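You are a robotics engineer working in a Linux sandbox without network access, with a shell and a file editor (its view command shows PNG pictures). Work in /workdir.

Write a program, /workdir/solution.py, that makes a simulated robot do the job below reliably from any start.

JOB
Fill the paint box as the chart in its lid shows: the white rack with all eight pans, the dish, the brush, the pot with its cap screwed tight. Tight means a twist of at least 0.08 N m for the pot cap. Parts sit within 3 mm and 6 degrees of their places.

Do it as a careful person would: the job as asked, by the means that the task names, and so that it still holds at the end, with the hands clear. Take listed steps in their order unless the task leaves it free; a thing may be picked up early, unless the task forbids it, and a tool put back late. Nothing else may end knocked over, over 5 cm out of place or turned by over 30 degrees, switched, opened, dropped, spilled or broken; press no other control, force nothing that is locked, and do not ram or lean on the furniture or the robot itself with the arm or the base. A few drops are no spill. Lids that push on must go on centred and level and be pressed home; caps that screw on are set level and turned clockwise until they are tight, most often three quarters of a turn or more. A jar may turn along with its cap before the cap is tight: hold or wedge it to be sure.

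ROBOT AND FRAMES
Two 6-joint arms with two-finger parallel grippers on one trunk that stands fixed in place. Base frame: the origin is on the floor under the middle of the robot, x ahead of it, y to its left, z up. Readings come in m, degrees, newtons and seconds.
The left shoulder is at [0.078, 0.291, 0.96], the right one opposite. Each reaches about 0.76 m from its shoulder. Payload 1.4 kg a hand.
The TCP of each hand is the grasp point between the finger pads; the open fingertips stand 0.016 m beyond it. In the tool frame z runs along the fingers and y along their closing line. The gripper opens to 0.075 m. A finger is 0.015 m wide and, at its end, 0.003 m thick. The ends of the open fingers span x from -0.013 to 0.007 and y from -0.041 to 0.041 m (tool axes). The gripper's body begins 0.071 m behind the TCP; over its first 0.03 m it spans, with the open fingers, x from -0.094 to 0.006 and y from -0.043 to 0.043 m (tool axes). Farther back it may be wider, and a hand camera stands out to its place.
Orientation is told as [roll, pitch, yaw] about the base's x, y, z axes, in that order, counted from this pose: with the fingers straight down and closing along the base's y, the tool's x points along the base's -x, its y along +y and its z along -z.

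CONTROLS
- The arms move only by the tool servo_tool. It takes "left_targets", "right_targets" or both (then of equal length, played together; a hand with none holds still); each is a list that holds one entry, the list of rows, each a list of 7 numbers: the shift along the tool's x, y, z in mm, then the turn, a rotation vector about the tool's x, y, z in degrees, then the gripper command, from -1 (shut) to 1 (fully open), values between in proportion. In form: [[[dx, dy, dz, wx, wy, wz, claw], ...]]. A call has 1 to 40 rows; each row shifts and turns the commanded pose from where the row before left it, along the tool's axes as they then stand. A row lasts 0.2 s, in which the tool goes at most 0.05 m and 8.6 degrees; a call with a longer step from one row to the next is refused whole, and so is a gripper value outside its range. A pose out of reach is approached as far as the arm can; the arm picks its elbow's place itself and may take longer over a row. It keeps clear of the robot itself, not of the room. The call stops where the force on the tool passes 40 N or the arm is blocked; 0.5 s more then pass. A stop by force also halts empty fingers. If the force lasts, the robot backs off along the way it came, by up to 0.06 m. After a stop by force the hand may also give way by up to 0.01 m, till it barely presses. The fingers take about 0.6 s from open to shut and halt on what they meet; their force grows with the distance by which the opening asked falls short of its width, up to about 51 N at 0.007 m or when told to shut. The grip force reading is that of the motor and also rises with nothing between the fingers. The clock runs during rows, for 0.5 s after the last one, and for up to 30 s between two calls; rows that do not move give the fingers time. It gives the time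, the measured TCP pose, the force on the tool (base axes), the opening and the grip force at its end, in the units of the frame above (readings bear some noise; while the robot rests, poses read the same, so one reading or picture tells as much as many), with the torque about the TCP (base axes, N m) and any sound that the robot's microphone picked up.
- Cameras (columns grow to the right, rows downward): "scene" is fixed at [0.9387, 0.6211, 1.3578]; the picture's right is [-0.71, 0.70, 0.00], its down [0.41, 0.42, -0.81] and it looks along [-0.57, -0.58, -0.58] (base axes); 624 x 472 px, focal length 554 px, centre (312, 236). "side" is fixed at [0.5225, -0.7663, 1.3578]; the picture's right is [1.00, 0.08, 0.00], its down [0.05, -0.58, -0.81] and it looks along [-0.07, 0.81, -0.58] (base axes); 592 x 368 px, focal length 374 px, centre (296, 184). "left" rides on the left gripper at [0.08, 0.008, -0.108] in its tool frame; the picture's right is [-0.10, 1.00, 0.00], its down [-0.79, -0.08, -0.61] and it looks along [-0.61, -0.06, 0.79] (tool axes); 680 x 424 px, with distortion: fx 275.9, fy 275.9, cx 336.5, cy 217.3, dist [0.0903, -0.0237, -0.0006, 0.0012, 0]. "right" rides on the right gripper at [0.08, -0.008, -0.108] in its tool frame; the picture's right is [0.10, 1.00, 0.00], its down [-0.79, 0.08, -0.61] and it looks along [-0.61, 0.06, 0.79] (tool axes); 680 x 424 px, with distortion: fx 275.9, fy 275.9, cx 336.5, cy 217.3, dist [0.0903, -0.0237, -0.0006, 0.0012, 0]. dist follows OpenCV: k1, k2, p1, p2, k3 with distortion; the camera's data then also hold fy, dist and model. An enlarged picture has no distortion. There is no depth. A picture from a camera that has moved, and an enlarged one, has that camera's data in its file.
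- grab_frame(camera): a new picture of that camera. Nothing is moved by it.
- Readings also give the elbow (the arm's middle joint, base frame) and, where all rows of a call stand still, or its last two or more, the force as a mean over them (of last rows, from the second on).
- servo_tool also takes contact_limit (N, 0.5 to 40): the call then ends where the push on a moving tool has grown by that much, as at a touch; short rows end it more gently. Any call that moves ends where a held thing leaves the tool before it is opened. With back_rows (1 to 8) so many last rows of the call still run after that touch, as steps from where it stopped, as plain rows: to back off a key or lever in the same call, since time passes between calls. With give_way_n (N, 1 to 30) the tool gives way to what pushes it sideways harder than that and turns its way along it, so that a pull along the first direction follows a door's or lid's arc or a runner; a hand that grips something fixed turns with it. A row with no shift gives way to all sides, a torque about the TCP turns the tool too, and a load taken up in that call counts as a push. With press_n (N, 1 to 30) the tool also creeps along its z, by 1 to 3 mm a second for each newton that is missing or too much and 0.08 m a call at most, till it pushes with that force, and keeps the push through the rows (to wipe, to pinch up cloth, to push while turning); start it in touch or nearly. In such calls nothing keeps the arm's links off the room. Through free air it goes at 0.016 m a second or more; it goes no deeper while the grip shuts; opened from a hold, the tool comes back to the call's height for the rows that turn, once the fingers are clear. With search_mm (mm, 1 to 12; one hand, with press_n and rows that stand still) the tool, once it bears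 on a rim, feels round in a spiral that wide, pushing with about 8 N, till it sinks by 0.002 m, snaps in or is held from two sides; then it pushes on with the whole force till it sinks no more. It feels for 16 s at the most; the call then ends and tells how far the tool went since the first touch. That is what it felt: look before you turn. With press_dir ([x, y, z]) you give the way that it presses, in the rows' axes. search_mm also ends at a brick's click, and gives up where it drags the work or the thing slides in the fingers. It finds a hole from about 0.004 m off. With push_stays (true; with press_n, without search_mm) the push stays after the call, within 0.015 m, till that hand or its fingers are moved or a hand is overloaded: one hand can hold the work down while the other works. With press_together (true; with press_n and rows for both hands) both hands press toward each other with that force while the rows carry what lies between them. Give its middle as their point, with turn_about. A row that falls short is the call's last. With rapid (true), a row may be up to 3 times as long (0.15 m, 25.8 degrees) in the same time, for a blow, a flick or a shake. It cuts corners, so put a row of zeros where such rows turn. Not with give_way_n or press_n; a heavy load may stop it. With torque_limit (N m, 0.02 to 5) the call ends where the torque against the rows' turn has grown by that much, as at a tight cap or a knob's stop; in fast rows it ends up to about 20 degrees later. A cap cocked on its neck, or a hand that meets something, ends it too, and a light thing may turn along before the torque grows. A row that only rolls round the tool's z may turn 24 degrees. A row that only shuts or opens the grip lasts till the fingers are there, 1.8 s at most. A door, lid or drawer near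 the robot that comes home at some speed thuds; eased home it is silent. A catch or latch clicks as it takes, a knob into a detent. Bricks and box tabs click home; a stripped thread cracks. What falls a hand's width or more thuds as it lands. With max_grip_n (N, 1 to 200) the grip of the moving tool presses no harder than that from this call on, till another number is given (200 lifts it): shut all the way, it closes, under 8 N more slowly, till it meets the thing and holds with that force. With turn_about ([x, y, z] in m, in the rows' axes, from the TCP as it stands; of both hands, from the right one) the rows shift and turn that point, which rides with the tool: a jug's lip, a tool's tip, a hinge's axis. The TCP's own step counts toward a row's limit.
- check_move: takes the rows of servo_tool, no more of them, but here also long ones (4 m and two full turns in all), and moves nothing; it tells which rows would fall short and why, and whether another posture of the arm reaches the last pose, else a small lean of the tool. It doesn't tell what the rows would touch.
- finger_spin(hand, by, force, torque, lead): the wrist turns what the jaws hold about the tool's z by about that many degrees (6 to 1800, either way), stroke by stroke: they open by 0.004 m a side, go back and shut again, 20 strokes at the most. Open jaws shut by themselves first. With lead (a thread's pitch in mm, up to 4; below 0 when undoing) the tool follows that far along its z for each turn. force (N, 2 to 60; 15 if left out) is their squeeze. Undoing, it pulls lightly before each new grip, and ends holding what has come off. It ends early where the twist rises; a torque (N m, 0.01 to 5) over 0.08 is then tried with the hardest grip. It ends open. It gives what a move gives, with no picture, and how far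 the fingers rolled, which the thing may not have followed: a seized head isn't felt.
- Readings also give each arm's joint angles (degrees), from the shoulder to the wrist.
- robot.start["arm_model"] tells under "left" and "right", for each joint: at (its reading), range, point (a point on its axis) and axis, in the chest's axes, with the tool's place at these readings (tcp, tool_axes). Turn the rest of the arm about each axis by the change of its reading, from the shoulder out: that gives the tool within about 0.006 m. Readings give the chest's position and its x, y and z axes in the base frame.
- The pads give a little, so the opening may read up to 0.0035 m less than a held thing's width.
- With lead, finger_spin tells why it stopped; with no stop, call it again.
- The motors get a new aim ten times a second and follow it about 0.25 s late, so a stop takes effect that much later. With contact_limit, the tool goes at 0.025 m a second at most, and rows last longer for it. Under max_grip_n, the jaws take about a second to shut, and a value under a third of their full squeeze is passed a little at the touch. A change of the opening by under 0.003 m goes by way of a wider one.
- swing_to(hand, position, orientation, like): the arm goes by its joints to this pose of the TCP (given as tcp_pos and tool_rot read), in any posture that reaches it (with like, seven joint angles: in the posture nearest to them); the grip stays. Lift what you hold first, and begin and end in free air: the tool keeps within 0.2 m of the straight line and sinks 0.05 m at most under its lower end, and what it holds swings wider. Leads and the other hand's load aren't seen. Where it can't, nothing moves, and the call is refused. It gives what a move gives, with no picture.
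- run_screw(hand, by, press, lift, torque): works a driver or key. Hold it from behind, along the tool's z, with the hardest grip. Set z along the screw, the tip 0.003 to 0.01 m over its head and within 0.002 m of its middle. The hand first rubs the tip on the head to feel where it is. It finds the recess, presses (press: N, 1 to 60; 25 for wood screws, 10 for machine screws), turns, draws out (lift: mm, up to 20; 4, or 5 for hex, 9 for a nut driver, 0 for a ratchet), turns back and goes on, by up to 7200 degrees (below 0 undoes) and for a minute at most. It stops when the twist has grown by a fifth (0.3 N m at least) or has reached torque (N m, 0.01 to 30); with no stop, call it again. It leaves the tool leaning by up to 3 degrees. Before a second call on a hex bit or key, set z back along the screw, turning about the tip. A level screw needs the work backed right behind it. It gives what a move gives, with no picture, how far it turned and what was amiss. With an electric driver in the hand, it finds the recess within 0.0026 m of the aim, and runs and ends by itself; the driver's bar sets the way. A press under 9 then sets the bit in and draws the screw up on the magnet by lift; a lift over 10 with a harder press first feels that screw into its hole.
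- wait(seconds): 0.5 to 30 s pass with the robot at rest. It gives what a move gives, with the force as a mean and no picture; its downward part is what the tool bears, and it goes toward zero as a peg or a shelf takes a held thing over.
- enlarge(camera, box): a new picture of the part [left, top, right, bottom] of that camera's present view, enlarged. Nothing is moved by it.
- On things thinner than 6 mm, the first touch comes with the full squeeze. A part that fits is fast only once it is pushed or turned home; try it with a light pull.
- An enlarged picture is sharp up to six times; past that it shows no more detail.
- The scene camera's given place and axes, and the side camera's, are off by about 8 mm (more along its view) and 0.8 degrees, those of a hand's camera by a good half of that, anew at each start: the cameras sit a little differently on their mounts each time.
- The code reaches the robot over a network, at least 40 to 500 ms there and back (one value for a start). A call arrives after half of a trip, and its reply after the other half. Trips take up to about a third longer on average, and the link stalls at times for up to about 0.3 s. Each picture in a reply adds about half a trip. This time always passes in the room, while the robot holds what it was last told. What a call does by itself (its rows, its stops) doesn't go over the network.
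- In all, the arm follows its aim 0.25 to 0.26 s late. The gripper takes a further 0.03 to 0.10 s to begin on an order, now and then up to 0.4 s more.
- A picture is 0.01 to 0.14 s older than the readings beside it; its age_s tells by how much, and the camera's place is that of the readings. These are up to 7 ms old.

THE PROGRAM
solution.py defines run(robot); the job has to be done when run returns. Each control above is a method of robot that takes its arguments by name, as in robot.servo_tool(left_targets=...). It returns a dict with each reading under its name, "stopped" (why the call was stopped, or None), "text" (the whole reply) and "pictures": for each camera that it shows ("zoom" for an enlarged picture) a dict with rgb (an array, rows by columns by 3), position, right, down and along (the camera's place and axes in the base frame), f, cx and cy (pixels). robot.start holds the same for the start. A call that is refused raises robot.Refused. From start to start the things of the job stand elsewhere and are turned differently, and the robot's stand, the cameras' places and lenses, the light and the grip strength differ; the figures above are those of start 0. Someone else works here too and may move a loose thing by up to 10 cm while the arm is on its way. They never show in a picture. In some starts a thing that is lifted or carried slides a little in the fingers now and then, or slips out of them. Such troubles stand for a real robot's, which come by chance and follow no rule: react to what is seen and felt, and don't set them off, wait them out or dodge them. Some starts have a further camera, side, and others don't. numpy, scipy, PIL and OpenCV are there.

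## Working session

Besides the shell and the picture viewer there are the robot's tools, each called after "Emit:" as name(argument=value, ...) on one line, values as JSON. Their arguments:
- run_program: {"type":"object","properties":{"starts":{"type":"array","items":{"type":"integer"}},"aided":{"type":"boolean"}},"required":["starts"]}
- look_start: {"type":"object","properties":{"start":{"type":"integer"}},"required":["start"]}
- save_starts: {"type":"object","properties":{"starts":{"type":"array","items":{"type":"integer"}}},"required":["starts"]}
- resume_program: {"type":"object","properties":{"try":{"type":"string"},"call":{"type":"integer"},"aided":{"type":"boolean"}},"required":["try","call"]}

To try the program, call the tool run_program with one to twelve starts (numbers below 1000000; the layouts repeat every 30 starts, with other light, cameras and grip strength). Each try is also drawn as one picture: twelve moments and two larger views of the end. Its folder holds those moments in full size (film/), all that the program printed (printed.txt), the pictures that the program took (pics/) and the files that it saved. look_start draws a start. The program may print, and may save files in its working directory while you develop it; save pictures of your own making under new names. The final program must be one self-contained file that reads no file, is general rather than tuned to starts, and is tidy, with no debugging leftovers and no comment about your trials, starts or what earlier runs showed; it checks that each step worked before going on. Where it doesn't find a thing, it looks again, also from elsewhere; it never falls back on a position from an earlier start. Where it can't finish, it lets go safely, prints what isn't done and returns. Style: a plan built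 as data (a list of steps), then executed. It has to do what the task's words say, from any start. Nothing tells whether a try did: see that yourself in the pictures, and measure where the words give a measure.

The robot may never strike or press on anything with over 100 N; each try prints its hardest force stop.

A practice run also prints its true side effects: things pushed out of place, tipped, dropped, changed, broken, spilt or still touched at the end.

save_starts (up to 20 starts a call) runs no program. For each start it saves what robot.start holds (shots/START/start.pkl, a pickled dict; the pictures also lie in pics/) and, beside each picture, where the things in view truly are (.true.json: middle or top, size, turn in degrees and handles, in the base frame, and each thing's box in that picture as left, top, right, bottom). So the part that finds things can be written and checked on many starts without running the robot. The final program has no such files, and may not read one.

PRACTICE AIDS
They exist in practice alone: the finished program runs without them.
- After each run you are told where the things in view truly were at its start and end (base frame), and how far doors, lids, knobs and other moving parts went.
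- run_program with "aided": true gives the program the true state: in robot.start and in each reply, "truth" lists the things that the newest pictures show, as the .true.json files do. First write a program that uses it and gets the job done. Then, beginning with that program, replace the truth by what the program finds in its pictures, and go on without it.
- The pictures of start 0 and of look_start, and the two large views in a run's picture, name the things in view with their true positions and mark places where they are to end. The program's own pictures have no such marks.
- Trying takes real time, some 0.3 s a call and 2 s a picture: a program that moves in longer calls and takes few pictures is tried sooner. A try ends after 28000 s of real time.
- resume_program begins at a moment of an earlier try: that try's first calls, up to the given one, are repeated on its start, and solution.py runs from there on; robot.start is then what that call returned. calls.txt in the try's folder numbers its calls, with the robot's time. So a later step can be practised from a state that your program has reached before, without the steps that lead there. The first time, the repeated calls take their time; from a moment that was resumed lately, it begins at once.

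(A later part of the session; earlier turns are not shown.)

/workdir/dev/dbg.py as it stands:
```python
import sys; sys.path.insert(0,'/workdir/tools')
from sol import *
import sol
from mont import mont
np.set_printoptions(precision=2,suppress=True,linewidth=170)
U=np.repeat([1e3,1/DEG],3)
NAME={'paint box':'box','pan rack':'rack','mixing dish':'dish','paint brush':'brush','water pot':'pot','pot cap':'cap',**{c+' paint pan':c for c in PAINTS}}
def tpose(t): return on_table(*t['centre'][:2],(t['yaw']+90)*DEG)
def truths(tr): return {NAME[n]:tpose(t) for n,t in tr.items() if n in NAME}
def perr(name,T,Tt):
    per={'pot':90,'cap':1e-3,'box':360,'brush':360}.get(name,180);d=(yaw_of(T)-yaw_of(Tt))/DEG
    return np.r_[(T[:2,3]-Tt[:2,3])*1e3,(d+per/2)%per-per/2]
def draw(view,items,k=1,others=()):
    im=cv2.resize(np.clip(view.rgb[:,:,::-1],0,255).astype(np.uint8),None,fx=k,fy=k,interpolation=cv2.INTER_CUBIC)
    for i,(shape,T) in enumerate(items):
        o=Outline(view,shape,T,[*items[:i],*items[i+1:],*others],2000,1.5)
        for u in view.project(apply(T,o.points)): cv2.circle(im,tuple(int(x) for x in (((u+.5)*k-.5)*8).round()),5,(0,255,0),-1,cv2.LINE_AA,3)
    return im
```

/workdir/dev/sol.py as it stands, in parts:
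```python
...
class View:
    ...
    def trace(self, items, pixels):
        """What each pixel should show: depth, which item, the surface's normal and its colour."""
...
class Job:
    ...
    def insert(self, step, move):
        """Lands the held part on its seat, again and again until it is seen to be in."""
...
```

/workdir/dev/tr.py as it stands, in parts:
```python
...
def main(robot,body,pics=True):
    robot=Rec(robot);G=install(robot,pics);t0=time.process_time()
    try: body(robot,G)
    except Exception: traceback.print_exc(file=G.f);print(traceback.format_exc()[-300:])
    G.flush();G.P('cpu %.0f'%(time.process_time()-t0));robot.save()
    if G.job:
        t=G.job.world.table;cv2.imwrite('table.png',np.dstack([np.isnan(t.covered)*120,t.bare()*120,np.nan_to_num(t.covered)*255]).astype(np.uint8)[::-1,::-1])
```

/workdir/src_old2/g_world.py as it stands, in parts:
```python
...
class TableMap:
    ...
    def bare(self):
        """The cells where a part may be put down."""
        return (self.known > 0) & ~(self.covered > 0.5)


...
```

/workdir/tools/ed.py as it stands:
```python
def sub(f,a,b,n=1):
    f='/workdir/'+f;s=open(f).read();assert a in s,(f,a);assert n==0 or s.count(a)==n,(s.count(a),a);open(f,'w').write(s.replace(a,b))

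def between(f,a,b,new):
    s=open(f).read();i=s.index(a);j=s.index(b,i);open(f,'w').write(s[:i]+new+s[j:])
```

```bash
cd /workdir && cat src/g_world.py
```

```text
# ---------------------------------------------------------------- keeping track of the parts

SHAPES = {"box": box_shape(), "rack": rack_shape(), "dish": dish_shape(), "stand": stand_shape(), "brush": brush_shape(),
          "pot": pot_shape(), **{paint: pan_shape(paint) for paint in PAINTS}, "cap": cap_shape()}
LID = lid_shape()
OPEN_FINGERS = Shape([solid for side in (-1, 1) for solid in placed(shift(y=side * FULL_WIDTH / 2), finger_solids(side)[:3])], 1.5)
UNKNOWN = spread(300, 0.3, 0.2, 60)
MOVED, SLID = spread(7, 0.1, 0.1, 8), spread(3, 3, 6, 6)
GOOD_FIT = 0.33


class Part(Frame):
    def __init__(self, kalman, name):
        super().__init__(kalman, np.eye(4), UNKNOWN)
        self.name, self.shape, self.look, self.handling = name, SHAPES[name], LOOKS[name], HANDLING.get(name)
        self.found, self.ever_found = False, False
        self.skin, self.small = self.shape.skin(0.008), self.shape.radius < 0.035
        self.grasps, self.seat = grasps(self.handling) if self.handling else [], None

    @property
    def home(self):
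        return self.parent if isinstance(self.parent, Part) else None

    @property
    def held(self):
        return self.parent is not None and self.home is None

    @property
    def known(self):
        return self.found and (self.home is None or self.home.known)

    def rides_on(self, frame):
        return self.parent is frame or self.home is not None and self.home.rides_on(frame)

    def correct(self, twist):
        if self.name == "cap":
            axis = self.local[:3, 2]
            twist = np.r_[twist[:3], twist[3:] - axis * (axis @ twist[3:])]
        super().correct(twist)

    def score(self, fit):
        """How well a fit speaks for this part; the box is known from less of it."""
        return fit.quality * fit.colours * min(1, fit.shown + (0.4 if self.name == "box" else 0.2))

    def rest(self):
        """Takes the part to lie flat on the table below where it is."""
        self.reset(on_table(*apply(self.pose, self.shape.middle)[:2], yaw_of(self.pose)), spread(2, 0.3, 0.2, 3))

    def corners(self, margin=0.0):
        low, high = self.shape.low - margin, self.shape.high + margin
        return apply(self.pose, np.array(list(itertools.product(*zip(low, high)))))

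    def items(self, T=None):
        """Its shapes, where it is or in another pose."""
        return [(shape, self.pose if T is None else T) for shape in [self.shape] + [LID] * (self.name == "box")]

    def outline(self, T):
        """Points with margins that take up its room on the table in a pose."""
        points = np.vstack([apply(T, self.skin)] + [apply(T, shape.points[::3]) for shape, _ in self.items()[1:]])
        points[:, 2] = np.maximum(points[:, 2], TABLE + 0.012)
        return np.pad(points, ((0, 0), (0, 1)), constant_values=0.01)


class TableMap:
    """Where the table is, and where something lies on it that is no known part."""

    def __init__(self):
        self.covered = np.full(TABLE_CELLS.shape[:2], np.nan)
        self.known, self.near_known = np.zeros((2, *self.covered.shape), np.uint8)
        self.resting_places = np.zeros((0, 2), np.int32)

    def note(self, view, items):
        """Takes in a view. The table is sure to be there only between things that have been seen lying on it."""
        free = cv2.erode(view.beside(items), np.ones((7, 7)))
        strange = view.from_above(~wooden(cv2.GaussianBlur(view.rgb, (0, 0), 0.8)) * free) > 0.6
        strange = cv2.blur(strange.astype(np.float32), (9, 9)) > 0.06
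        blend = np.where(np.isnan(self.covered), strange, 0.65 * self.covered + 0.35 * strange)
        self.covered = np.where(view.from_above(free) > 0.9, blend, self.covered)

    def bears(self, part):
        """Takes in that a part lies on the table, which explains whatever has been seen there."""
        footprint = np.c_[self.cells(part.corners())][:, ::-1].astype(np.int32)
        self.resting_places = cv2.convexHull(np.vstack([self.resting_places, footprint]))[:, 0]
        self.known = cv2.fillConvexPoly(self.known, self.resting_places, 1)
        self.near_known = cv2.dilate(self.known, np.ones((41, 41)))
        around = cv2.convexHull(np.c_[self.cells(part.corners(0.016))][:, ::-1].astype(np.int32))
        self.covered[cv2.fillConvexPoly(np.zeros_like(self.known), around, 1) > 0] = np.nan

    @staticmethod
    def cells(points):
        cells = ((points[:, :2] - TABLE_CELLS[0, 0, :2]) / CELL).round().astype(int)
        return tuple(np.clip(cells, 0, np.array(TABLE_CELLS.shape[:2]) - 1).T)

    def grazed_by(self, points):
        """Whether low points pass over clutter, or over ground that is not well known."""
        cells = self.cells(points[points[:, 2] < TABLE + 0.052])
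        return (self.covered[cells] > 0.4).any() or not self.near_known[cells].all()

    def is_bare(self, points, sure):
        """Whether there is free table under the low ones of some points; surely, or as good as surely."""
        cells = self.cells(points[points[:, 2] < TABLE + 0.03])
        return (self.known if sure else self.near_known)[cells].all() and not (self.covered[cells] > 0.5).any()


class World:
    """The arms, the cameras and the parts, and the ways to look at them."""

    def __init__(self, robot):
        self.robot, self.kalman, self.table = robot, Filter(), TableMap()
        self.arms = {hand: Arm(robot, self.kalman, hand) for hand in SIDE}
        self.cameras = {name: self.arms[name].camera if name in SIDE else Frame(self.kalman, camera_pose(picture), spread(7, 7, 0.7, 0.7))
                        for name, picture in robot.start["pictures"].items()}
        self.exposure = dict.fromkeys(self.cameras)
        self.parts = {name: Part(self.kalman, name) for name in SHAPES}
        self.swatches, self.ignored = np.zeros((len(WELLS), len(PAINTS))), []

    def riders(self, part):
        return [other for other in self.parts.values() if other.rides_on(part)]

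    def held_by(self, arm):
        return next((part for part in self.parts.values() if part.parent is arm.tool), None)

    def items(self, *without):
        return [item for part in self.parts.values() if part.known and part not in without for item in part.items()]

    def obstacles(self, *without):
        """The shapes to keep clear of; a lost part is taken to be where it was last."""
        return [item for part in self.parts.values() if part.ever_found and part not in (*without, *self.ignored) for item in part.items()]

    @contextlib.contextmanager
    def ignoring(self, parts):
        self.ignored = [each for part in parts for each in (part, *self.riders(part))]
        try:
            yield
        finally:
            self.ignored = []

    def hands(self):
        return [item for arm in self.arms.values() for item in hand_items(arm.tool.pose, arm.width)]

    def view(self, name, points=None):
        """A new picture, enlarged on the points if there are any."""
        full = self.robot.start["pictures"][name]
        size, box = np.array(full["rgb"].shape[1::-1]), None
        if points is not None:
            local = apply(inverse(self.cameras[name].pose), points)
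            pixels = full["f"] * local[:, :2] / np.maximum(local[:, 2:], 0.01) + [full["cx"], full["cy"]]
            low, high = np.clip(pixels.min(0) - 12, 0, size), np.clip(pixels.max(0) + 12, 0, size)
            half = size / 2 * max(((high - low) / size).max(), 0.3 if name in SIDE else 0.17)
            if half[0] < 0.4 * size[0]:
                middle = np.clip((low + high) / 2, half, size - half)
                box = [int(round(v)) for v in (*(middle - half), *(middle + half))]
        reply = self.robot.enlarge(camera=name, box=box) if box else self.robot.grab_frame(camera=name)
        picture = reply["pictures"]["zoom" if box else name]
        if name in SIDE:
            self.arms[name].read(camera_pose(picture) @ inverse(self.arms[name].mount))
        view = View(picture, name, self.cameras[name], self.exposure[name])
        self.exposure[name] = view.exposure
        return view

    def relation(self, view, frame):
        """How a frame's pose before the camera depends on the filter's errors, and its doubt."""
        view.T = view.camera.pose
        H = frame.slope(frame.pose[:3, 3]) - view.camera.slope(frame.pose[:3, 3])
        return H, H @ self.kalman.cov @ H.T + spread(0.2, 0.2, 0.15, 0.15)

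    def accept(self, fit, H):
        if fit.quality > GOOD_FIT:
            self.kalman.update(H, fit.information, fit.pull, fit.floor)
        return fit.quality > GOOD_FIT

    def calibrate(self, arm):
        """Finds how the camera sits on the hand from the open fingers."""
        corners = np.array(list(itertools.product((-0.03, 0.015), (-0.052, 0.052), (-0.012, 0.028))))
        view = self.view(arm.hand, apply(arm.tool.pose, corners))
        H, doubt = self.relation(view, arm.tool)
        return self.accept(measure(view, OPEN_FINGERS, arm.tool.pose, doubt, [(PALM, arm.tool.pose)]), H)

    def observe(self, view, part, slack=None):
        """Measures a part where it is expected or, if it may have slid, within the slack. Gives the fit."""
        H, doubt = self.relation(view, part)
        others = self.items(part) + part.items()[1:] + self.hands()
        fit = measure(view, part.shape, part.pose, doubt, others)
        if slack is not None and fit.shown > 0.2 and fit.quality < 0.85:
            own = H[:, part.slot]
            wide = measure(view, part.shape, part.pose, doubt + own @ slack @ own.T, others)
            if wide.quality > max(fit.quality + 0.06, part.look.sure - 0.1):
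                part.loosen(slack)
                fit = wide
        if fit.pose is not None and part.held and part.small:
            ray = np.r_[fit.pose[:3, 3] - view.eye, 0, 0, 0]
            fit = fit._replace(floor=fit.floor + 0.1 ** 2 * np.outer(ray, ray))
        self.accept(fit, H)
        return fit

    def detect(self, view, part, least=0.0):
        """Looks for a part, with what is in it, anywhere on the table in a view; a doubtful find is enlarged."""
        view.T, least = view.camera.pose, max(least, part.look.sure)
        others, riders = self.items(part, *self.riders(part)) + self.hands(), self.riders(part)

        def trial(view, T):
            H = view.camera.slope(T[:3, 3])
            deviation = np.sqrt(np.diag(H @ self.kalman.cov @ H.T))
            doubt = spread(0.1 * part.shape.radius / MM + 4, 0.5 + deviation[2] / MM, 0.3 + deviation[3:5].max() / DEG, 6)
            fit = measure(view, part.shape, T, doubt, others + [(rider.shape, T @ inverse(part.pose) @ rider.pose) for rider in riders])
            return part.score(fit), fit, T

        places = spot(view, {each.look.colour for each in [part, *riders]}, part.look.patch, part.look.yaws * DEG, others)
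        places = [T @ pose(Rz(np.pi * (len(riders) > 0 > T[:3, 0] @ part.pose[:3, 0]))) for T in places]
        score, fit, T = max((trial(view, T @ variant) for T in places for variant in part.look.variants),
                            key=lambda entry: entry[0], default=(0, None, None))
        if part.shape.radius < 0.13 and part.handling and not part.found and 0.6 * least < score <= least:
            view = self.view(view.name, apply(T, 1.5 * part.skin))
            score, fit, T = trial(view, T)
        if score > least:
            part.reset(T, UNKNOWN)
            part.found, part.ever_found, part.seat = self.accept(fit, self.relation(view, part)[0]), True, None
        return score > least

    def track(self, view, part):
        """Follows up a part that lies on the table. A long one can seem to fit where it no longer is."""
        part.loosen(spread(0.5, 0, 0, 0.5))
        fit = self.observe(view, part, MOVED)
        if fit.quality > part.look.sure and part.handling:
            self.table.bears(part)
        if fit.quality < GOOD_FIT and fit.shown > (0.7 if part.small else 0.45):
            part.found = False
        elif not part.small and part.handling and fit.shown > 0.3 and fit.quality < 0.55:
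            self.detect(view, part, part.score(fit) + 0.08)

    def note_chart(self, view):
        """Adds how much each swatch in the lid looks like each paint, against the paper under it."""
        view.T, box = view.camera.pose, self.parts["box"]
        pixels = view.project(apply(box.pose, np.array([SWATCHES, CHART_PAPER])))
        shown = view.trace([(LID, box.pose), *self.hands()], pixels.reshape(-1, 2))[1].reshape(2, -1) == 0
        swatch, paper = view.sample(pixels, 1)
        paints = (np.array([COLOURS[paint] for paint in PAINTS]) - 1.7 * SHEEN) / COLOURS["white"]
        distance = np.linalg.norm((swatch / np.maximum(paper, 1))[:, None] - 1.1 * paints, axis=2)
        self.swatches += np.exp(-0.5 * (distance / 0.18) ** 2) * (shown & view.inside(pixels)).all(0)[:, None]

    def chart(self):
        """The paints in the order of the wells, or None while the chart has not been seen well."""
        wells, paints = linear_sum_assignment(self.swatches, maximize=True)
        return [PAINTS[k] for k in paints] if self.swatches[wells, paints].min() > 0.3 else None
```

```bash
cd /workdir && cat src/h_planner.py; cat dev/tr.py
```

```text
# ---------------------------------------------------------------- choosing grasps and ways

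# A way to stand at a part: what it costs, the turn of the part that is used, the way in and out, the points
# of the arm, and how far the hand can turn clockwise from there.
Stance = namedtuple("Stance", "cost turn away body sweep", defaults=(0,))
# A way to move a part with one grasp, to its seat or else to a spot on the table, and the room that it needs.
Move = namedtuple("Move", "cost part arm grasp grip hold pick place spot needs")
HOVER = 0.035
HUBS = [(0.34, 0.25, 0.95, 0, 10), (0.42, 0.12, 0.9, -25, 25)]


def stance(world, arm, T, width, obstacles):
    """How the arm stands with the tool at a pose, with a free way out from there; None if it cannot."""
    q = arm.posture(T)
    if room(q) < 0.8:
        return None
    body = arm.body(q, width)
    clear = clearance(body, obstacles)
    if clear < 0.35:
        return None
    lean, outward = np.arccos(np.clip(-T[2, 2], -1, 1)), T[:3, 3] - shoulder(arm.hand)
    cost = ((lean / (30 * DEG)) ** 2 + 0.6 / clear ** 2 + 8 / room(q) + 0.3 * (q[5] / (90 * DEG)) ** 2
            + 2 * np.hypot(*outward[:2]) + 1.5 * world.table.grazed_by(body))
    for extra, away in enumerate((UP, -T[:3, 2])):
        above = [arm.posture(shift(*away * HOVER * share) @ T) for share in (0.3, 1)]
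        if min(map(room, above)) > min(room(q) - 0.3, 1.5) and all(
                clearance(arm.body(a, width), obstacles) > min(0.8 * clear, 0.8) for a in above):
            return Stance(cost + extra, None, away, body)
    return None


def with_sweeps(ring):
    """From the stances all round a cap, those from which the hand can go on clockwise."""
    for k, first in enumerate(ring):
        run = list(itertools.takewhile(lambda each: each and each.cost < first.cost + 1.5, [ring[k - n] for n in range(9)])) if first else []
        if len(run) > 2:
            yield first._replace(cost=np.mean([first.cost, np.mean([each.cost for each in run])]) + 10 / len(run),
                                 sweep=(len(run) - 1) * 2 * np.pi / len(ring))


def stances(world, part, T, turns, gap, keys=None, screwed=False):
    """The best stance at a part in a pose for each arm and grasp, with a share of the grip's gap open."""
    riders, found = world.riders(part), {}
    obstacles = world.obstacles(part, *riders) + part.items(T)[1:] + [(rider.shape, T @ inverse(part.pose) @ rider.pose) for rider in riders]
    if keys is None:
        keys = itertools.product(world.arms.values(), range(len(part.grasps)))
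    for arm, index in keys:
        grip, hold = part.grasps[index]
        width = (grip.width + 1 + 2 * gap * grip.gap) * MM
        options = [(stance(world, arm, T @ turn @ hold, width, obstacles), turn) for turn in turns]
        options = [option and option._replace(cost=option.cost + grip.cost / 2, turn=turn) for option, turn in options]
        options = list(with_sweeps(options) if screwed else filter(None, options))
        if options:
            found[arm, index] = min(options, key=lambda option: option.cost)
    return found


def best_move(part, picks, places, spot=None):
    """The cheapest move with a grasp that suits both ends, or None."""
    costs = {key: picks[key].cost + (1.5 if spot is None else 1) * places[key].cost for key in picks if key in places}
    if not costs:
        return None
    key = min(costs, key=costs.get)
    needs = np.vstack([picks[key].body, places[key].body] + ([] if spot is None else [part.outline(spot)]))
    return Move(costs[key], part, *key, *part.grasps[key[1]], picks[key], places[key], spot, needs)


def cheapest(options, count):
    return dict(sorted(options.items(), key=lambda item: item[1].cost)[:count])


def free_spots(world, part, near, keep_clear=None):
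    """Poses on the bare table where a part may be put down, at handy distance and near a point first."""
    places = [np.array(place) for place in itertools.product(np.arange(0.3, 0.62, 0.015), np.arange(-0.42, 0.43, 0.03))]
    obstacles, chance = world.obstacles(part, *world.riders(part)), np.random.default_rng(0)

    def free(T):
        outline = part.outline(T)
        return (world.table.is_bare(outline, True) and clearance(outline, obstacles) > 1
                and (keep_clear is None or clearance(keep_clear, part.items(T), False) > 2))

    for place in sorted(places, key=lambda p: np.hypot(2 * (p[0] - 0.42), p[1] - near[1])):
        yield from itertools.islice(filter(free, (on_table(*place, yaw * DEG) for yaw in chance.permutation(range(-90, 90, 15)))), 2)


def box_slides(world, box):
    """Poses that the box can be dragged to, the nearest first. Its lid hides what is behind it, so it only comes forward."""
    obstacles, back = world.obstacles(box, *world.riders(box)), np.array([[0.105, -0.125, 0], [0.105, 0.125, 0]])
    least = min(1, 0.8 * clearance(box.outline(box.pose), obstacles))
    twists = [np.array([x, y, 0, 0, 0, yaw]) * UNITS for x, y, yaw in itertools.product(range(-60, 0, 15), range(-75, 76, 15), range(-20, 21, 10))]
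    for twist in sorted(twists, key=slide_length):
        outlines = [box.outline(nudge(box.pose, twist * share)) for share in (1, 0.67, 0.33)]
        if (apply(inverse(box.pose) @ nudge(box.pose, twist), back)[:, 0].max() < 0.095 and world.table.is_bare(outlines[0], False)
                and all(clearance(outline, obstacles) > least for outline in outlines)):
            yield nudge(box.pose, twist)


def slide_length(twist):
    return np.linalg.norm(twist * [1, 1, 0, 0, 0, 0.14])


def move_to_spot(world, part, picks, spots, sequel, patience=15):
    """The move to one of the first few spots that is cheapest together with its sequel, or None.

    The sequel, if there is one, gives the move that is to follow at a spot, or None where that cannot be made.
    """
    picks, moves = cheapest(picks, 5), []
    for T in itertools.islice(spots, 250):
        move = best_move(part, picks, stances(world, part, T, part.handling.turns, 0.6, picks), T)
        if move and sequel is None:
            moves.append(move)
        elif move and (after := sequel(T)):
            moves.append(move._replace(cost=move.cost + after.cost, needs=np.vstack([move.needs, after.needs])))
        if len(moves) > patience:
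            break
    return min(moves, key=lambda move: move.cost, default=None)


def picks_of(world, part, grudges):
    return grudges.added("pick", part, stances(world, part, part.pose, part.handling.turns, 1))


def places_of(world, part, step, grudges, keys=None):
    turns = [way @ turn for way in step.ways for turn in part.handling.turns]
    goal = world.parts[step.home].pose @ step.seat
    return grudges.added("place", part, stances(world, part, goal, turns, step.screwed * 0.7, keys, step.screwed))


def move_towards_seat(world, part, step, grudges):
    """The best first move: straight to the seat, or to a spot where the part can be taken anew; or None."""
    picks, places = picks_of(world, part, grudges), places_of(world, part, step, grudges)
    if not picks or not places:
        return None
    moves, places = [best_move(part, picks, places)], cheapest(places, 5)
    least = min(option.cost for option in picks.values()) + 1.5 * min(option.cost for option in places.values())
    if moves[0] is None or moves[0].cost > least + 5:
        near = (part.pose[:3, 3] + 2 * (world.parts[step.home].pose @ step.seat)[:3, 3]) / 3
        moves.append(move_to_spot(world, part, picks, free_spots(world, part, near),
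                                  lambda T: best_move(part, stances(world, part, T, part.handling.turns, 1, places), places)))
    return min(filter(None, moves), key=lambda move: move.cost, default=None)


def move_blocker(world, part, step, grudges):
    """A move that takes another loose part out of the way, or None."""
    loose = [other for other in world.parts.values() if other.found and other.parent is None
             and other.handling and other.name not in ("box", "rack", part.name, step.home)]
    with world.ignoring(loose):
        wanted = move_towards_seat(world, part, step, grudges)
    for other in sorted(loose, key=lambda other: clearance(wanted.needs, other.items(), False)) if wanted else []:
        if clearance(wanted.needs, other.items(), False) < 1.2:
            spots = free_spots(world, other, other.pose[:3, 3], wanted.needs)
            if move := move_to_spot(world, other, picks_of(world, other, grudges), spots, None, 5):
                return move
    return None


def move_box_off(world, part, grudges):
    """A drag of the box that frees a part which lies too close to it or under its lid, or None."""
    box = world.parts["box"]
    with world.ignoring([box]):
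        wanted = cheapest(picks_of(world, part, grudges), 12)

    def sequel(T):
        picks = {key: pick._replace(cost=pick.cost + 1 / clear + 15 * slide_length(offset(T, box.pose)))
                 for key, pick in wanted.items() if (clear := clearance(pick.body, box.items(T), False)) > 0.8}
        return best_move(part, picks, picks)

    return move_to_spot(world, box, picks_of(world, box, grudges), filter(sequel, box_slides(world, box)), sequel, 40)


def move_home_nearer(world, part, step, grudges):
    """A move of what the part goes into, to where the hand can get at the seat; or None."""
    home = world.parts[step.home]
    home, resting = home.home or home, (home.home or home).local
    spots = box_slides(world, home) if home.name == "box" else free_spots(world, home, home.pose[:3, 3])

    def sequel(T):
        home.local = T
        places = places_of(world, part, step, grudges)
        home.local = resting
        return best_move(part, places, places)

    return move_to_spot(world, home, picks_of(world, home, grudges), spots, sequel, 5)


def choose_move(world, part, step, grudges):
    """The next move for a step; if the part cannot be moved yet, one that makes room for it."""
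    move = move_towards_seat(world, part, step, grudges) or move_blocker(world, part, step, grudges)
    if not move and not picks_of(world, part, grudges):
        move = move_box_off(world, part, grudges)
    elif not move:
        move = move_home_nearer(world, part, step, grudges)
    if not move:
        raise Trouble(f"no way to bring the {part.name} to its place")
    return move


class Grudges:
    """The grasps that have failed, so that others are tried next."""

    def __init__(self):
        self.failures = []

    @contextlib.contextmanager
    def blaming(self, kind, move):
        try:
            yield
        except Trouble:
            self.failures.append((kind, move))
            raise

    def added(self, kind, part, options):
        def grudge(arm, index):
            return sum(2 * np.exp(-np.linalg.norm(offset(part.grasps[index][1], move.hold)[3:]) / (15 * DEG))
                       for what, move in self.failures if (what, move.part, move.arm) == (kind, part, arm))

        return {key: option._replace(cost=option.cost + grudge(*key)) for key, option in options.items()}


def station_pose(arm, x, y, z, heading, lean):
    """A pose of the left hand, or its mirror image for the right one."""
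    side = SIDE[arm.hand]
    return pose(tool_axes(side * heading * DEG, lean * DEG), (x, side * y, z))


def route(world, arm, goal):
    """Postures that lead to a goal clear of everything, as low and as short as may be."""
    start, width, load = arm.q, max(arm.width, arm.opening), world.held_by(arm)
    other = next(a for a in world.arms.values() if a is not arm)
    obstacles = world.obstacles(*([load, *world.riders(load)] if load else [])) + [(shape, other.tool.pose) for shape in (PALM, CAMERA)]
    ends = [arm.pose_at(q)[:3, 3] for q in (start, goal)]

    def points_at(q):
        if load is None:
            return arm.body(q, width)
        margins = 2 * MM + 0.04 * np.linalg.norm(load.skin, axis=1)
        return np.vstack([arm.body(q, width), np.c_[apply(arm.pose_at(q) @ load.local, load.skin), margins]])

    tight = [(clearance(points, obstacles) - 0.25, world.table.grazed_by(points)) for points in map(points_at, (start, goal))]

    def allowed(q, care):
        points, gone = points_at(q), [np.linalg.norm(arm.pose_at(q)[:3, 3] - end) for end in ends]
        if care > 0.5 and world.table.grazed_by(points) and not any(grazed and d < 0.08 for (_, grazed), d in zip(tight, gone)):
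            return False
        points[:, 3] += care * min(0.02, 0.25 * min(gone))
        return clearance(points, obstacles) > min(0.5 + care / 2, *(clear + d / 0.06 for (clear, _), d in zip(tight, gone)))

    def free(a, b, care):
        shares = np.linspace(0, 1, int(np.abs(b - a).max() / (1.5 * DEG)) + 3)[1:]
        return all(allowed(a + (b - a) * t, care) for t in np.random.default_rng(0).permutation(shares))

    def detours(q):
        T = arm.pose_at(q)
        inward = (shoulder(arm.hand) - T[:3, 3]) * [1, 1, 0]
        inward /= np.linalg.norm(inward)
        for up, back in itertools.product((0.015, 0.035, 0.07, 0.13), (0, 0.05, 0.13)):
            vias = (arm.posture(nudge(T, np.r_[up * UP + back * inward, lean * np.cross(UP, inward)])) for lean in (0, 12 * DEG))
            yield from itertools.islice((via for via in vias if room(via) > 1.5), 1)

    nodes = [start, goal, *detours(start), *detours(goal), *(arm.posture(station_pose(arm, *hub)) for hub in HUBS)]
    places = np.array([arm.pose_at(q)[:3, 3] for q in nodes])
    lengths = np.linalg.norm((places[:, None] - places) * [1, 1, 2.5], axis=2) + 0.03
    for care in (1, 0.6, 0.2):
        queue, done = [(0, 0, [0])], {k for k in range(2, len(nodes)) if not allowed(nodes[k], care)}
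        while queue:
            _, length, path = heapq.heappop(queue)
            last = path[-1]
            if last not in done and (last == 0 or free(nodes[path[-2]], nodes[last], care)):
                if last == 1:
                    return [nodes[k] for k in path[1:]]
                done.add(last)
                for k in set(range(len(nodes))) - done:
                    heapq.heappush(queue, (length + lengths[last, k] + lengths[k, 1], length + lengths[last, k], path + [k]))
    raise Trouble(f"no free way for the {arm.hand} arm")
"""dev: wraps the job with logging"""
import sys,time,traceback,os
from dbg import *
from rec import Rec
class T: pass
INV={b:a for a,b in NAME.items()}
def install(robot,pics=True):
    G=T();G.robot=robot;G.n=0;G.job=None
    os.makedirs('dbg',exist_ok=True)
    def clock():
        for n,k,r in robot.log[::-1]:
            if 'clock' in r: return r['clock']
    def P(*a): print('[%d %.0f]'%(len(robot.log)-1,clock()),*a,file=G.f,flush=True)
    G.P=P;G.f=open('trace.txt','w')
    def wrap(cls,name,after=None,before=None):
        o=getattr(cls,name)
        def f(self,*a,**k):
            if before: before(self,*a,**k)
            r=o(self,*a,**k)
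            if after: after(self,r,*a,**k)
            return r
        setattr(cls,name,f)
    def lean(m): return np.arccos(-m.hold[2,2])/DEG*np.sign(LEANS[m.grasp%len(LEANS)]+1e-6)
    def terr(part):
        t=robot.truth.get(INV.get(part.name))
        return '' if not t else 'err %s z %.3f tilt %s'%(perr(part.name,part.pose,tpose(t)).round(1),t['centre'][2],t['tilt'])
    wrap(Job,'approach',before=lambda s,m:P('PICK',m.part.name,m.arm.hand,'w',m.grip.width,'lean %.0f cost %.1f %.1f'%(lean(m),m.pick.cost,m.place.cost),'spot' if m.spot is not None else '','q',(m.arm.posture(m.part.pose@m.pick.turn@m.hold)/DEG).round()),
        after=lambda s,r,m:P(' approached',r,terr(m.part)))
    wrap(Job,'take',after=lambda s,r,m:P(' held w %.1f'%(m.arm.width*1e3),'in hand',offset(m.part.local,inverse(m.hold))*U))
    def tru(part,home,seat):
        if INV[part.name] not in robot.truth or INV[home.name] not in robot.truth: return ''
        R=robot.truth[INV[home.name]];t=robot.truth[INV[part.name]];Th=tpose(R);Th[2,3]=R['foot_top_z'][0]
        per={'pot':90,'rack':180}.get(home.name,360)*DEG;d=yaw_of(home.pose)-yaw_of(Th);Th=Th@pose(Rz(np.round(d/per)*per))
        p=apply(inverse(Th),np.array(t['centre']))-seat[:3,3];p[2]-=part.shape.middle[2]
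        return 'true %s yaw %.0f tilt %s'%((p*1e3).round(1),t['yaw']-R['yaw'],t['tilt'])
    G.tru=tru
    def off(part,home,seat): return (offset(inverse(home.pose)@part.pose,seat)*U).round(1)
    wrap(Job,'sight',after=lambda s,r,m,home,seat:P('  sight',off(m.part,home,seat),'q',G.q[-2:],tru(m.part,home,seat)))
    def cs(s,r,view,parts):
        for p in parts:
            st=[x for x in G.plan if x.part==p.name][0]
            P(' SEAT' if p.seat is not None else ' UNSEATED',p.name,'shown' if p in r else 'hidden',G.fits.get(p.name),off(p,p.home,p.seat)if p.seat is not None else '',tru(p,p.home,st.seat))
    wrap(Job,'check_seats',after=cs)
    def wb(s,plan): G.plan=plan
    wrap(Job,'work_through',before=wb)
    wrap(Job,'recover',before=lambda s:sys.exc_info()[1] and P('TROUBLE',sys.exc_info()[1]))
    wrap(Job,'set_down',before=lambda s,m:P(' set down at',m.spot[:2,3]*1e3,round(yaw_of(m.spot)/DEG)),after=lambda s,r,m:P(' set',m.part.pose[:2,3]*1e3,terr(m.part)))
    Job.log=lambda s,*a:P('   LOG',*a)
    wrap(Frame,'surprise',after=lambda s,r,*a:P('   surprise %.1f'%r))
    wrap(Arm,'glide',after=lambda s,r,X,*a,**k:np.abs(s.error(X,PAD)[:3]).max()>.003 and P('  glide err',(s.error(X,PAD)*U).round(1)))
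    G.nud=0
    def nb(s,c): G.nud+=1
    wrap(Arm,'nudge_joints',before=nb)
    def sa(s,r,X,p,t): (G.nud>4 or np.abs(s.error(X,p)*U/t).max()>1) and P('  settle',G.nud,(s.error(X,p)*U).round(1));G.nud=0
    wrap(Arm,'settle',after=sa)
    def pb(s,*a,**k): G.T0=s.tool.pose
    wrap(Arm,'press',before=pb,after=lambda s,r,*a,**k:P('  press moved',(offset(s.tool.pose@shift(*PAD),G.T0@shift(*PAD))*U).round(1),'F',robot.log[-2][2].get(s.hand+'_wrist_force')))
    def snd(s,r,*a,**k):
        x={k:v for k,v in r.items() if 'sound' in k or 'hear' in k}
        if x: P('   SOUND',x)
    wrap(Arm,'send',after=snd)
    def tb(s,v,p): G.was=p.found
    wrap(World,'track',before=tb,after=lambda s,r,v,p:(not p.found or not p.small and p.handling and 'q0.' in G.fits[p.name] and float(G.fits[p.name][1:5])<.5 and float(G.fits[p.name][-4:])>.3) and P('   LOST' if not p.found else '   weak',p.name,G.fits[p.name],terr(p)))
    G.q=[];G.view=None;G.fits={}
    def oa(s,r,view,part,*a):
        G.q.append(float(round(r.quality,2)));G.fits[part.name]='q%.2f c%.2f s%.2f'%(r.quality,r.colours,r.shown)
        if r.quality<GOOD_FIT and r.shown>.5: P('   poor',part.name,'%.2f %.2f'%(r.quality,r.shown))
    wrap(World,'observe',after=oa)
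    wrap(World,'detect',after=lambda s,r,view,part,*a:r and P('   found',part.name,(part.pose[:2,3]*1e3).round(),terr(part)))
    def flush():
        if G.view and pics:
            v,n=G.view;w=G.job.world;v.T=v.camera.pose
            cv2.imwrite('dbg/%04d.jpg'%n,draw(v,w.items()+w.hands(),1),[1,80])
        G.view=None
    G.flush=flush
    def va(s,r,*a,**k): G.view=(r,len(robot.log)-1)
    wrap(World,'view',before=lambda *a,**k:flush(),after=va)
    wrap(Arm,'send',before=lambda *a,**k:flush())
    def ji(s,r,*a): G.job=s
    wrap(Job,'__init__',after=ji)
    return G
def main(robot,body,pics=True):
    robot=Rec(robot);G=install(robot,pics);t0=time.process_time()
    try: body(robot,G)
    except Exception: traceback.print_exc(file=G.f);print(traceback.format_exc()[-300:])
    G.flush();G.P('cpu %.0f'%(time.process_time()-t0));robot.save()
    if G.job:
        t=G.job.world.table;cv2.imwrite('table.png',np.dstack([np.isnan(t.covered)*120,t.bare()*120,np.nan_to_num(t.covered)*255]).astype(np.uint8)[::-1,::-1])
```

```bash
cd /workdir && cat tools/build.py && cat dev/rec.py && python - <<'E'
import sys; sys.path.insert(0,'tools')
from ed import *
sub('dev/tr.py',"t.bare()*120","t.known*120")
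E
cat > solution.py <<'E'
import sys; sys.path.insert(0,'/workdir/dev')
from tr import *
def body(robot,G):
    sol.ATTEMPTS=3
    sol.run(robot)
def run(robot): main(robot,body)
E
python tools/build.py
```

```text
import glob,sys
src=[open(f).read().strip('\n') for f in sorted(glob.glob('/workdir/src/[a-z]_*.py'))]
text='\n\n\n'.join(src)+'\n'
open('/workdir/dev/sol.py','w').write(text)
if 'final' in sys.argv: open('/workdir/solution.py','w').write(text)
print(len(text.splitlines()),'lines')
import pickle,time,cv2,numpy as np
class Rec:
    """Wraps the robot; logs calls, with pictures as PNG/JPEG bytes."""
    def __init__(s,robot):
        s._r=robot;s.start=robot.start;s.Refused=robot.Refused;s.log=[('start',{},s.pack(robot.start))];s.truth={}
        s.note(robot.start)
    def note(s,r):
        for t in r.get('truth',[]): s.truth[t['name']]=t
    def pack(s,r):
        r={k:v for k,v in r.items() if k not in('arm_model',)}
        if r.get('pictures'): r['pictures']={k:{**p,'rgb':cv2.imencode('.png',p['rgb'])[1]} for k,p in r['pictures'].items()}
        return r
    def __getattr__(s,name):
        def call(**k):
            r=getattr(s._r,name)(**k);s.log.append((name,k,s.pack(r)));s.note(r);return r
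        return call
    def save(s,name='rec.pkl'):
        for i in range(0,len(s.log),200): pickle.dump(s.log[i:i+200],open(name+str(i//200),'wb'))
def unpack(r):
    r=dict(r)
    if r.get('pictures'): r['pictures']={k:{**p,'rgb':cv2.imdecode(p['rgb'],1)} for k,p in r['pictures'].items()}
    return r
def load(run):
    import glob
    return [x for f in sorted(glob.glob(f'/workdir/runs/{run}/rec.pkl*'),key=lambda f:int(f.split('pkl')[1])) for x in pickle.load(open(f,'rb'))]
class Replay:
    class Refused(Exception): pass
    def __init__(s,run):
        s.log=load(run);s.start=unpack(s.log[0][2]);s.i=0;s.truth={t['name']:t for t in s.start.get('truth',[])}
    def __getattr__(s,name):
        def call(**k):
            if name=='enlarge' and s.log[s.i+1][0]!='enlarge':
                n,kk,r=s.log[s.i];p=list(unpack(r)['pictures'].values())[0];print('(no zoom)');return {'pictures':{'zoom':p}}
            s.i+=1;n,kk,r=s.log[s.i]
            if (n in('enlarge','grab_frame'))!=(name in('enlarge','grab_frame')): raise RuntimeError(f'replay {s.i}: {n} vs {name}')
            r=unpack(r)
            for t in r.get('truth',[]): s.truth[t['name']]=t
            if n in('enlarge','grab_frame'):
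                p=list(r['pictures'].values())[0];r['pictures']={'zoom':p,kk['camera']:p}
            return r
        return call
1990 lines
```

Emit:
run_program(starts=[0,9,16,7], aided=true)

```text
start 0: the program ran to its end; ended at 1422 s after 641 calls; force stops 0; side effects: none; picture: runs/018_start0/film.png
truly, at the start (base frame, m): paint box middle [0.552, -0.029, 0.773], turned -86.0 degrees; pan rack middle [0.58, 0.307, 0.774], turned 87.0 degrees; yellow paint pan middle [0.497, 0.373, 0.768], turned 154.0 degrees; orange paint pan middle [0.437, -0.002, 0.768], turned -87.0 degrees; red paint pan middle [0.471, 0.133, 0.768], turned 168.0 degrees; pink paint pan middle [0.432, -0.1, 0.768], turned -112.0 degrees; purple paint pan middle [0.418, 0.371, 0.768], turned -148.0 degrees; blue paint pan middle [0.497, 0.262, 0.768], turned 74.0 degrees; green paint pan middle [0.415, 0.077, 0.768], turned -135.0 degrees; black paint pan middle [0.403, 0.201, 0.768], turned -32.0 degrees; mixing dish middle [0.562, -0.261, 0.768], turned -154.0 degrees; water pot middle [0.709, -0.157, 0.774], turned 75.0 degrees; paint brush middle [0.418, -0.283, 0.766], turned -97.0 degrees; pot cap middle [0.494, -0.368, 0.766], turned -114.0 degrees; paint box lid middle [0.664, -0.02, 0.836], turned to 110.0 degrees (shut 0.0, open 110.0); gold star middle [0.49, -0.44, 0.782], turned -91.0 degrees
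truly, at the end (base frame, m): paint box middle [0.54, -0.015, 0.773], turned -85.0 degrees; pan rack middle [0.579, -0.012, 0.782], turned 95.0 degrees; yellow paint pan middle [0.571, 0.085, 0.78], turned 95.0 degrees; orange paint pan middle [0.573, 0.06, 0.78], turned -85.0 degrees; red paint pan middle [0.575, 0.035, 0.78], turned -85.0 degrees; pink paint pan middle [0.577, 0.009, 0.78], turned -85.0 degrees; purple paint pan middle [0.581, -0.032, 0.78], turned -85.0 degrees; blue paint pan middle [0.583, -0.057, 0.78], turned 95.0 degrees; green paint pan middle [0.585, -0.082, 0.78], turned -85.0 degrees; black paint pan middle [0.586, -0.108, 0.78], turned 95.0 degrees; mixing dish middle [0.534, -0.045, 0.776], turned -85.0 degrees; water pot middle [0.511, 0.068, 0.782], turned 95.0 degrees; paint brush middle [0.494, -0.048, 0.782], turned -86.0 degrees; pot cap middle [0.511, 0.068, 0.794], turned 71.0 degrees; gold star middle [0.49, -0.44, 0.782], turned -91.0 degrees; cross beam middle [0.46, -0.585, 0.765], turned -86.0 degrees
truly, parts that move: paint box lid turns from 0 (shut) to 110 (open) degrees: 110 at the start, 110 to 110 on the way, 110 at the end
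Trouble: the black or the rack is not where it should be.
Trouble: the black or the rack is not where it should be.
The box is filled and the cap is tight.

start 9: the program ran to its end; ended at 978 s after 489 calls; force stops 0; side effects: none; picture: runs/018_start9/film.png
truly, at the start (base frame, m): paint box middle [0.505, -0.133, 0.773], turned -93.0 degrees; pan rack middle [0.561, 0.149, 0.774], turned -92.0 degrees; yellow paint pan middle [0.426, 0.117, 0.768], turned -86.0 degrees; orange paint pan middle [0.382, 0.004, 0.768], turned -14.0 degrees; red paint pan middle [0.423, 0.174, 0.768], turned 48.0 degrees; pink paint pan middle [0.374, -0.05, 0.768], turned 77.0 degrees; purple paint pan middle [0.371, 0.209, 0.768], turned 45.0 degrees; blue paint pan middle [0.404, 0.069, 0.768], turned 42.0 degrees; green paint pan middle [0.455, 0.043, 0.768], turned -15.0 degrees; black paint pan middle [0.483, 0.186, 0.768], turned -63.0 degrees; mixing dish middle [0.505, -0.319, 0.768], turned 0.0 degrees; water pot middle [0.39, -0.165, 0.774], turned -79.0 degrees; paint brush middle [0.381, -0.316, 0.766], turned -97.0 degrees; pot cap middle [0.643, -0.223, 0.766], turned 100.0 degrees; paint box lid middle [0.618, -0.14, 0.836], turned to 110.0 degrees (shut 0.0, open 110.0); folded glasses middle [0.628, 0.07, 0.781], turned -86.0 degrees
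truly, at the end (base frame, m): paint box middle [0.493, -0.123, 0.773], turned -91.0 degrees; pan rack middle [0.532, -0.123, 0.782], turned -91.0 degrees; yellow paint pan middle [0.533, -0.026, 0.78], turned -91.0 degrees; orange paint pan middle [0.533, -0.051, 0.78], turned 89.0 degrees; red paint pan middle [0.532, -0.077, 0.78], turned 89.0 degrees; pink paint pan middle [0.532, -0.102, 0.78], turned -91.0 degrees; purple paint pan middle [0.532, -0.143, 0.78], turned 89.0 degrees; blue paint pan middle [0.532, -0.169, 0.78], turned 89.0 degrees; green paint pan middle [0.531, -0.194, 0.78], turned 89.0 degrees; black paint pan middle [0.531, -0.22, 0.78], turned -91.0 degrees; mixing dish middle [0.484, -0.152, 0.776], turned 89.0 degrees; water pot middle [0.472, -0.037, 0.782], turned -91.0 degrees; paint brush middle [0.444, -0.152, 0.782], turned 90.0 degrees; pot cap middle [0.472, -0.037, 0.794], turned 145.0 degrees; gold star middle [0.44, -0.54, 0.782], turned -91.0 degrees; cross beam middle [0.41, -0.685, 0.765], turned -86.0 degrees
truly, parts that move: paint box lid turns from 0 (shut) to 110 (open) degrees: 110 at the start, 110 to 110 on the way, 110 at the end
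Trouble: the right arm was stopped: stopped in row 3 (right hand): the held thing left the tool; the commanded pose is now the measured one.
Trouble: no way to bring the cap to its place.
Trouble: no way to bring the cap to its place.
Trouble: no way to bring the cap to its place.
The box is filled and the cap is tight.

start 16: the program ran to its end; ended at 844 s after 325 calls; force stops 0; side effects: none; picture: runs/018_start16/film.png
truly, at the start (base frame, m): paint box middle [0.499, 0.024, 0.773], turned -91.0 degrees; pan rack middle [0.54, 0.315, 0.774], turned -101.0 degrees; yellow paint pan middle [0.398, 0.201, 0.768], turned 47.0 degrees; orange paint pan middle [0.457, 0.267, 0.768], turned -99.0 degrees; red paint pan middle [0.364, 0.406, 0.768], turned 116.0 degrees; pink paint pan middle [0.389, 0.349, 0.768], turned -91.0 degrees; purple paint pan middle [0.462, 0.315, 0.768], turned -71.0 degrees; blue paint pan middle [0.378, 0.285, 0.768], turned -124.0 degrees; green paint pan middle [0.372, -0.082, 0.768], turned -21.0 degrees; black paint pan middle [0.373, 0.135, 0.768], turned -112.0 degrees; mixing dish middle [0.639, -0.279, 0.768], turned 18.0 degrees; water pot middle [0.377, 0.056, 0.774], turned -50.0 degrees; paint brush middle [0.428, -0.26, 0.766], turned -130.0 degrees; pot cap middle [0.62, -0.102, 0.766], turned -48.0 degrees; paint box lid middle [0.612, 0.023, 0.836], turned to 110.0 degrees (shut 0.0, open 110.0); gold star middle [0.44, -0.39, 0.782], turned -91.0 degrees
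truly, at the end (base frame, m): paint box middle [0.499, 0.024, 0.773], turned -91.0 degrees; pan rack middle [0.538, 0.024, 0.782], turned -91.0 degrees; yellow paint pan middle [0.54, 0.121, 0.78], turned 89.0 degrees; orange paint pan middle [0.539, 0.096, 0.78], turned -91.0 degrees; red paint pan middle [0.539, 0.07, 0.78], turned 89.0 degrees; pink paint pan middle [0.539, 0.045, 0.78], turned -91.0 degrees; purple paint pan middle [0.538, 0.004, 0.78], turned 89.0 degrees; blue paint pan middle [0.537, -0.022, 0.78], turned -91.0 degrees; green paint pan middle [0.537, -0.047, 0.78], turned 89.0 degrees; black paint pan middle [0.537, -0.073, 0.78], turned -91.0 degrees; mixing dish middle [0.49, -0.006, 0.776], turned 89.0 degrees; water pot middle [0.479, 0.11, 0.782], turned -1.0 degrees; paint brush middle [0.451, -0.006, 0.782], turned -91.0 degrees; pot cap middle [0.62, -0.102, 0.766], turned -48.0 degrees; gold star middle [0.44, -0.39, 0.782], turned -91.0 degrees; cross beam middle [0.41, -0.535, 0.765], turned -86.0 degrees
truly, parts that move: paint box lid turns from 0 (shut) to 110 (open) degrees: 110 at the start, 110 to 110 on the way, 110 at the end
Trouble: no way to bring the cap to its place.
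Trouble: no way to bring the cap to its place.
Trouble: no way to bring the cap to its place.
Trouble: no way to bring the cap to its place.
Trouble: no way to bring the cap to its place.
Trouble: no way to bring the cap to its place.
Trouble: no way to bring the cap to its place.
Trouble: no way to bring the cap to its place.
Trouble: no way to bring the cap to its place.
Not done: cap

start 7: the program ran to its end; ended at 1285 s after 632 calls; force stops 0; side effects: none; picture: runs/018_start7/film.png
truly, at the start (base frame, m): paint box middle [0.624, -0.055, 0.773], turned -95.0 degrees; pan rack middle [0.64, 0.25, 0.774], turned -86.0 degrees; yellow paint pan middle [0.57, 0.216, 0.768], turned 28.0 degrees; orange paint pan middle [0.499, 0.096, 0.768], turned 63.0 degrees; red paint pan middle [0.552, 0.348, 0.768], turned -2.0 degrees; pink paint pan middle [0.485, 0.033, 0.768], turned 166.0 degrees; purple paint pan middle [0.524, 0.265, 0.768], turned -26.0 degrees; blue paint pan middle [0.475, 0.207, 0.768], turned -122.0 degrees; green paint pan middle [0.699, 0.292, 0.768], turned 123.0 degrees; black paint pan middle [0.572, 0.154, 0.768], turned 164.0 degrees; mixing dish middle [0.6, -0.27, 0.768], turned 74.0 degrees; water pot middle [0.487, -0.048, 0.774], turned -161.0 degrees; paint brush middle [0.513, -0.218, 0.766], turned -89.0 degrees; pot cap middle [0.463, -0.139, 0.766], turned -11.0 degrees; gold star middle [0.54, -0.44, 0.782], turned -91.0 degrees
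truly, at the end (base frame, m): paint box middle [0.622, -0.056, 0.773], turned -95.0 degrees; pan rack middle [0.662, -0.06, 0.782], turned -95.0 degrees; yellow paint pan middle [0.67, 0.037, 0.78], turned 86.0 degrees; orange paint pan middle [0.668, 0.012, 0.78], turned 85.0 degrees; red paint pan middle [0.666, -0.013, 0.78], turned -95.0 degrees; pink paint pan middle [0.663, -0.039, 0.78], turned -95.0 degrees; purple paint pan middle [0.66, -0.08, 0.78], turned -95.0 degrees; blue paint pan middle [0.658, -0.105, 0.78], turned -95.0 degrees; green paint pan middle [0.656, -0.131, 0.78], turned 85.0 degrees; black paint pan middle [0.654, -0.156, 0.78], turned -95.0 degrees; mixing dish middle [0.612, -0.086, 0.776], turned 85.0 degrees; water pot middle [0.608, 0.03, 0.782], turned 175.0 degrees; paint brush middle [0.572, -0.082, 0.782], turned -95.0 degrees; pot cap middle [0.608, 0.03, 0.794], turned 88.0 degrees; gold star middle [0.54, -0.44, 0.782], turned -91.0 degrees; cross beam middle [0.51, -0.585, 0.765], turned -86.0 degrees
truly, parts that move: paint box lid turns from 0 (shut) to 110 (open) degrees: 110 at the start, 110 to 110 on the way, 110 at the end
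Trouble: the left arm was stopped: stopped in row 6 (left hand): the held thing left the tool; the commanded pose is now the measured one.
The box is filled and the cap is tight.
```

```bash
cd /workdir; cat > tools/tv.sh <<'E'
#!/bin/bash
grep "PICK\|TROUB\|UNSEAT\|SOUND\|poor\|LOST\|weak\|set\b\|cpu\|found\|approached False" runs/$1/trace.txt | cut -c1-${2:-150}
E
chmod +x tools/tv.sh; tools/tv.sh 018_start9 | tail -n +14; echo; tools/tv.sh 018_start16 | tail -n 8
```

```text
[7 7]    found stand [ 580. -540.] 
[23 52]    found cap [ 636. -223.] err [-7.1 -0.2 -0. ] z 0.766 tilt 0
[23 52] PICK pink left w 30 lean 0 cost 1.5 2.6  q [ 53.  61.  58.  59.  92. -46.]
[49 108] PICK purple left w 30 lean -10 cost 1.1 2.4  q [  7.  35. 109.  41.  84.  56.]
[70 146] PICK red left w 30 lean 0 cost 1.2 2.1  q [15. 39. 99. 40. 92. 67.]
[90 179] PICK blue left w 19 lean 16 cost 2.8 2.1  q [ 35.  36. 103.  23.  88.  -8.]
[114 224] PICK orange left w 19 lean 16 cost 1.5 1.7  q [ 43.  42.  91.  37.  78. -56.]
[138 268] PICK green left w 19 lean 24 cost 2.0 2.2  q [ 30.  48.  80.  43.  69. -69.]
[161 312] PICK yellow left w 19 lean 8 cost 1.1 1.8  q [26. 40. 94. 36. 96. 35.]
[187 355] PICK black left w 19 lean 24 cost 1.8 2.4  q [ 19.  36. 102.  21. 109.  49.]
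[209 391] PICK rack left w 10.6 lean 16 cost 2.0 1.6 spot q [18. 57. 61. 44. 97. 21.]
[217 405]  set down at [450.  60.] -45
[226 421]  set [451.    59.84] err [-9.  -2.2 -0. ] z 0.774 tilt 0
[226 421] PICK rack right w 23.3 lean 16 cost 2.1 2.0  q [43. 63. 51. 48. 89. -1.]
[249 467] PICK dish right w 46 lean 8 cost 1.5 1.3  q [-5. 46. 83. 47. 98. 85.]
[269 514] PICK brush right w 11.5 lean 0 cost 1.4 1.3  q [-11.  26. 123.  29.  90.  87.]
[292 560] PICK pot right w 40 lean 8 cost 1.0 1.7  q [ 22.  31. 110.  29.  91.  12.]
[312 600] TROUBLE the right arm was stopped: stopped in row 3 (right hand): the held thing left the tool; the commanded pose is now the measured one
[314 602] TROUBLE no way to bring the cap to its place
[314 602] TROUBLE no way to bring the cap to its place
[314 602] TROUBLE no way to bring the cap to its place
[320 645] PICK box right w 6.7 lean 8 cost 1.2 1.1 spot q [ 6. 45. 86. 39. 91.  9.]
[326 665]  set down at [436.76 -74.72] 17
[333 682]  set [435.17 -69.58] err [-9.8 -0.6  0.7] z 0.773 tilt 0
[333 682] PICK cap right w 37 lean 24 cost 3.1 2.9  q [ 7. 70. 41. 43. 87. -6.]
[453 893] PICK box right w 6.7 lean 8 cost 1.1 2.6 spot q [16. 44. 87. 39. 90. -1.]
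[460 907]  set down at [ 477.43 -115.94] 3
[467 921]  set [ 473.64 -112.83] err [-9.4 -1.8  0. ] z 0.773 tilt 0
[467 921] PICK box right w 6.7 lean 8 cost 2.6 2.6 spot q [ 9. 44. 88. 38. 91.  7.]
[474 932]  set down at [ 489.04 -128.81] -1
[481 945]  set [ 484.63 -126.42] err [-8.4 -3.4  0.2] z 0.773 tilt 0
[489 978] cpu 125

[307 709] TROUBLE no way to bring the cap to its place
[312 740] TROUBLE no way to bring the cap to its place
[312 740] TROUBLE no way to bring the cap to its place
[312 740] TROUBLE no way to bring the cap to its place
[318 787] TROUBLE no way to bring the cap to its place
[318 787] TROUBLE no way to bring the cap to its place
[318 787] TROUBLE no way to bring the cap to its place
[325 844] cpu 139
```

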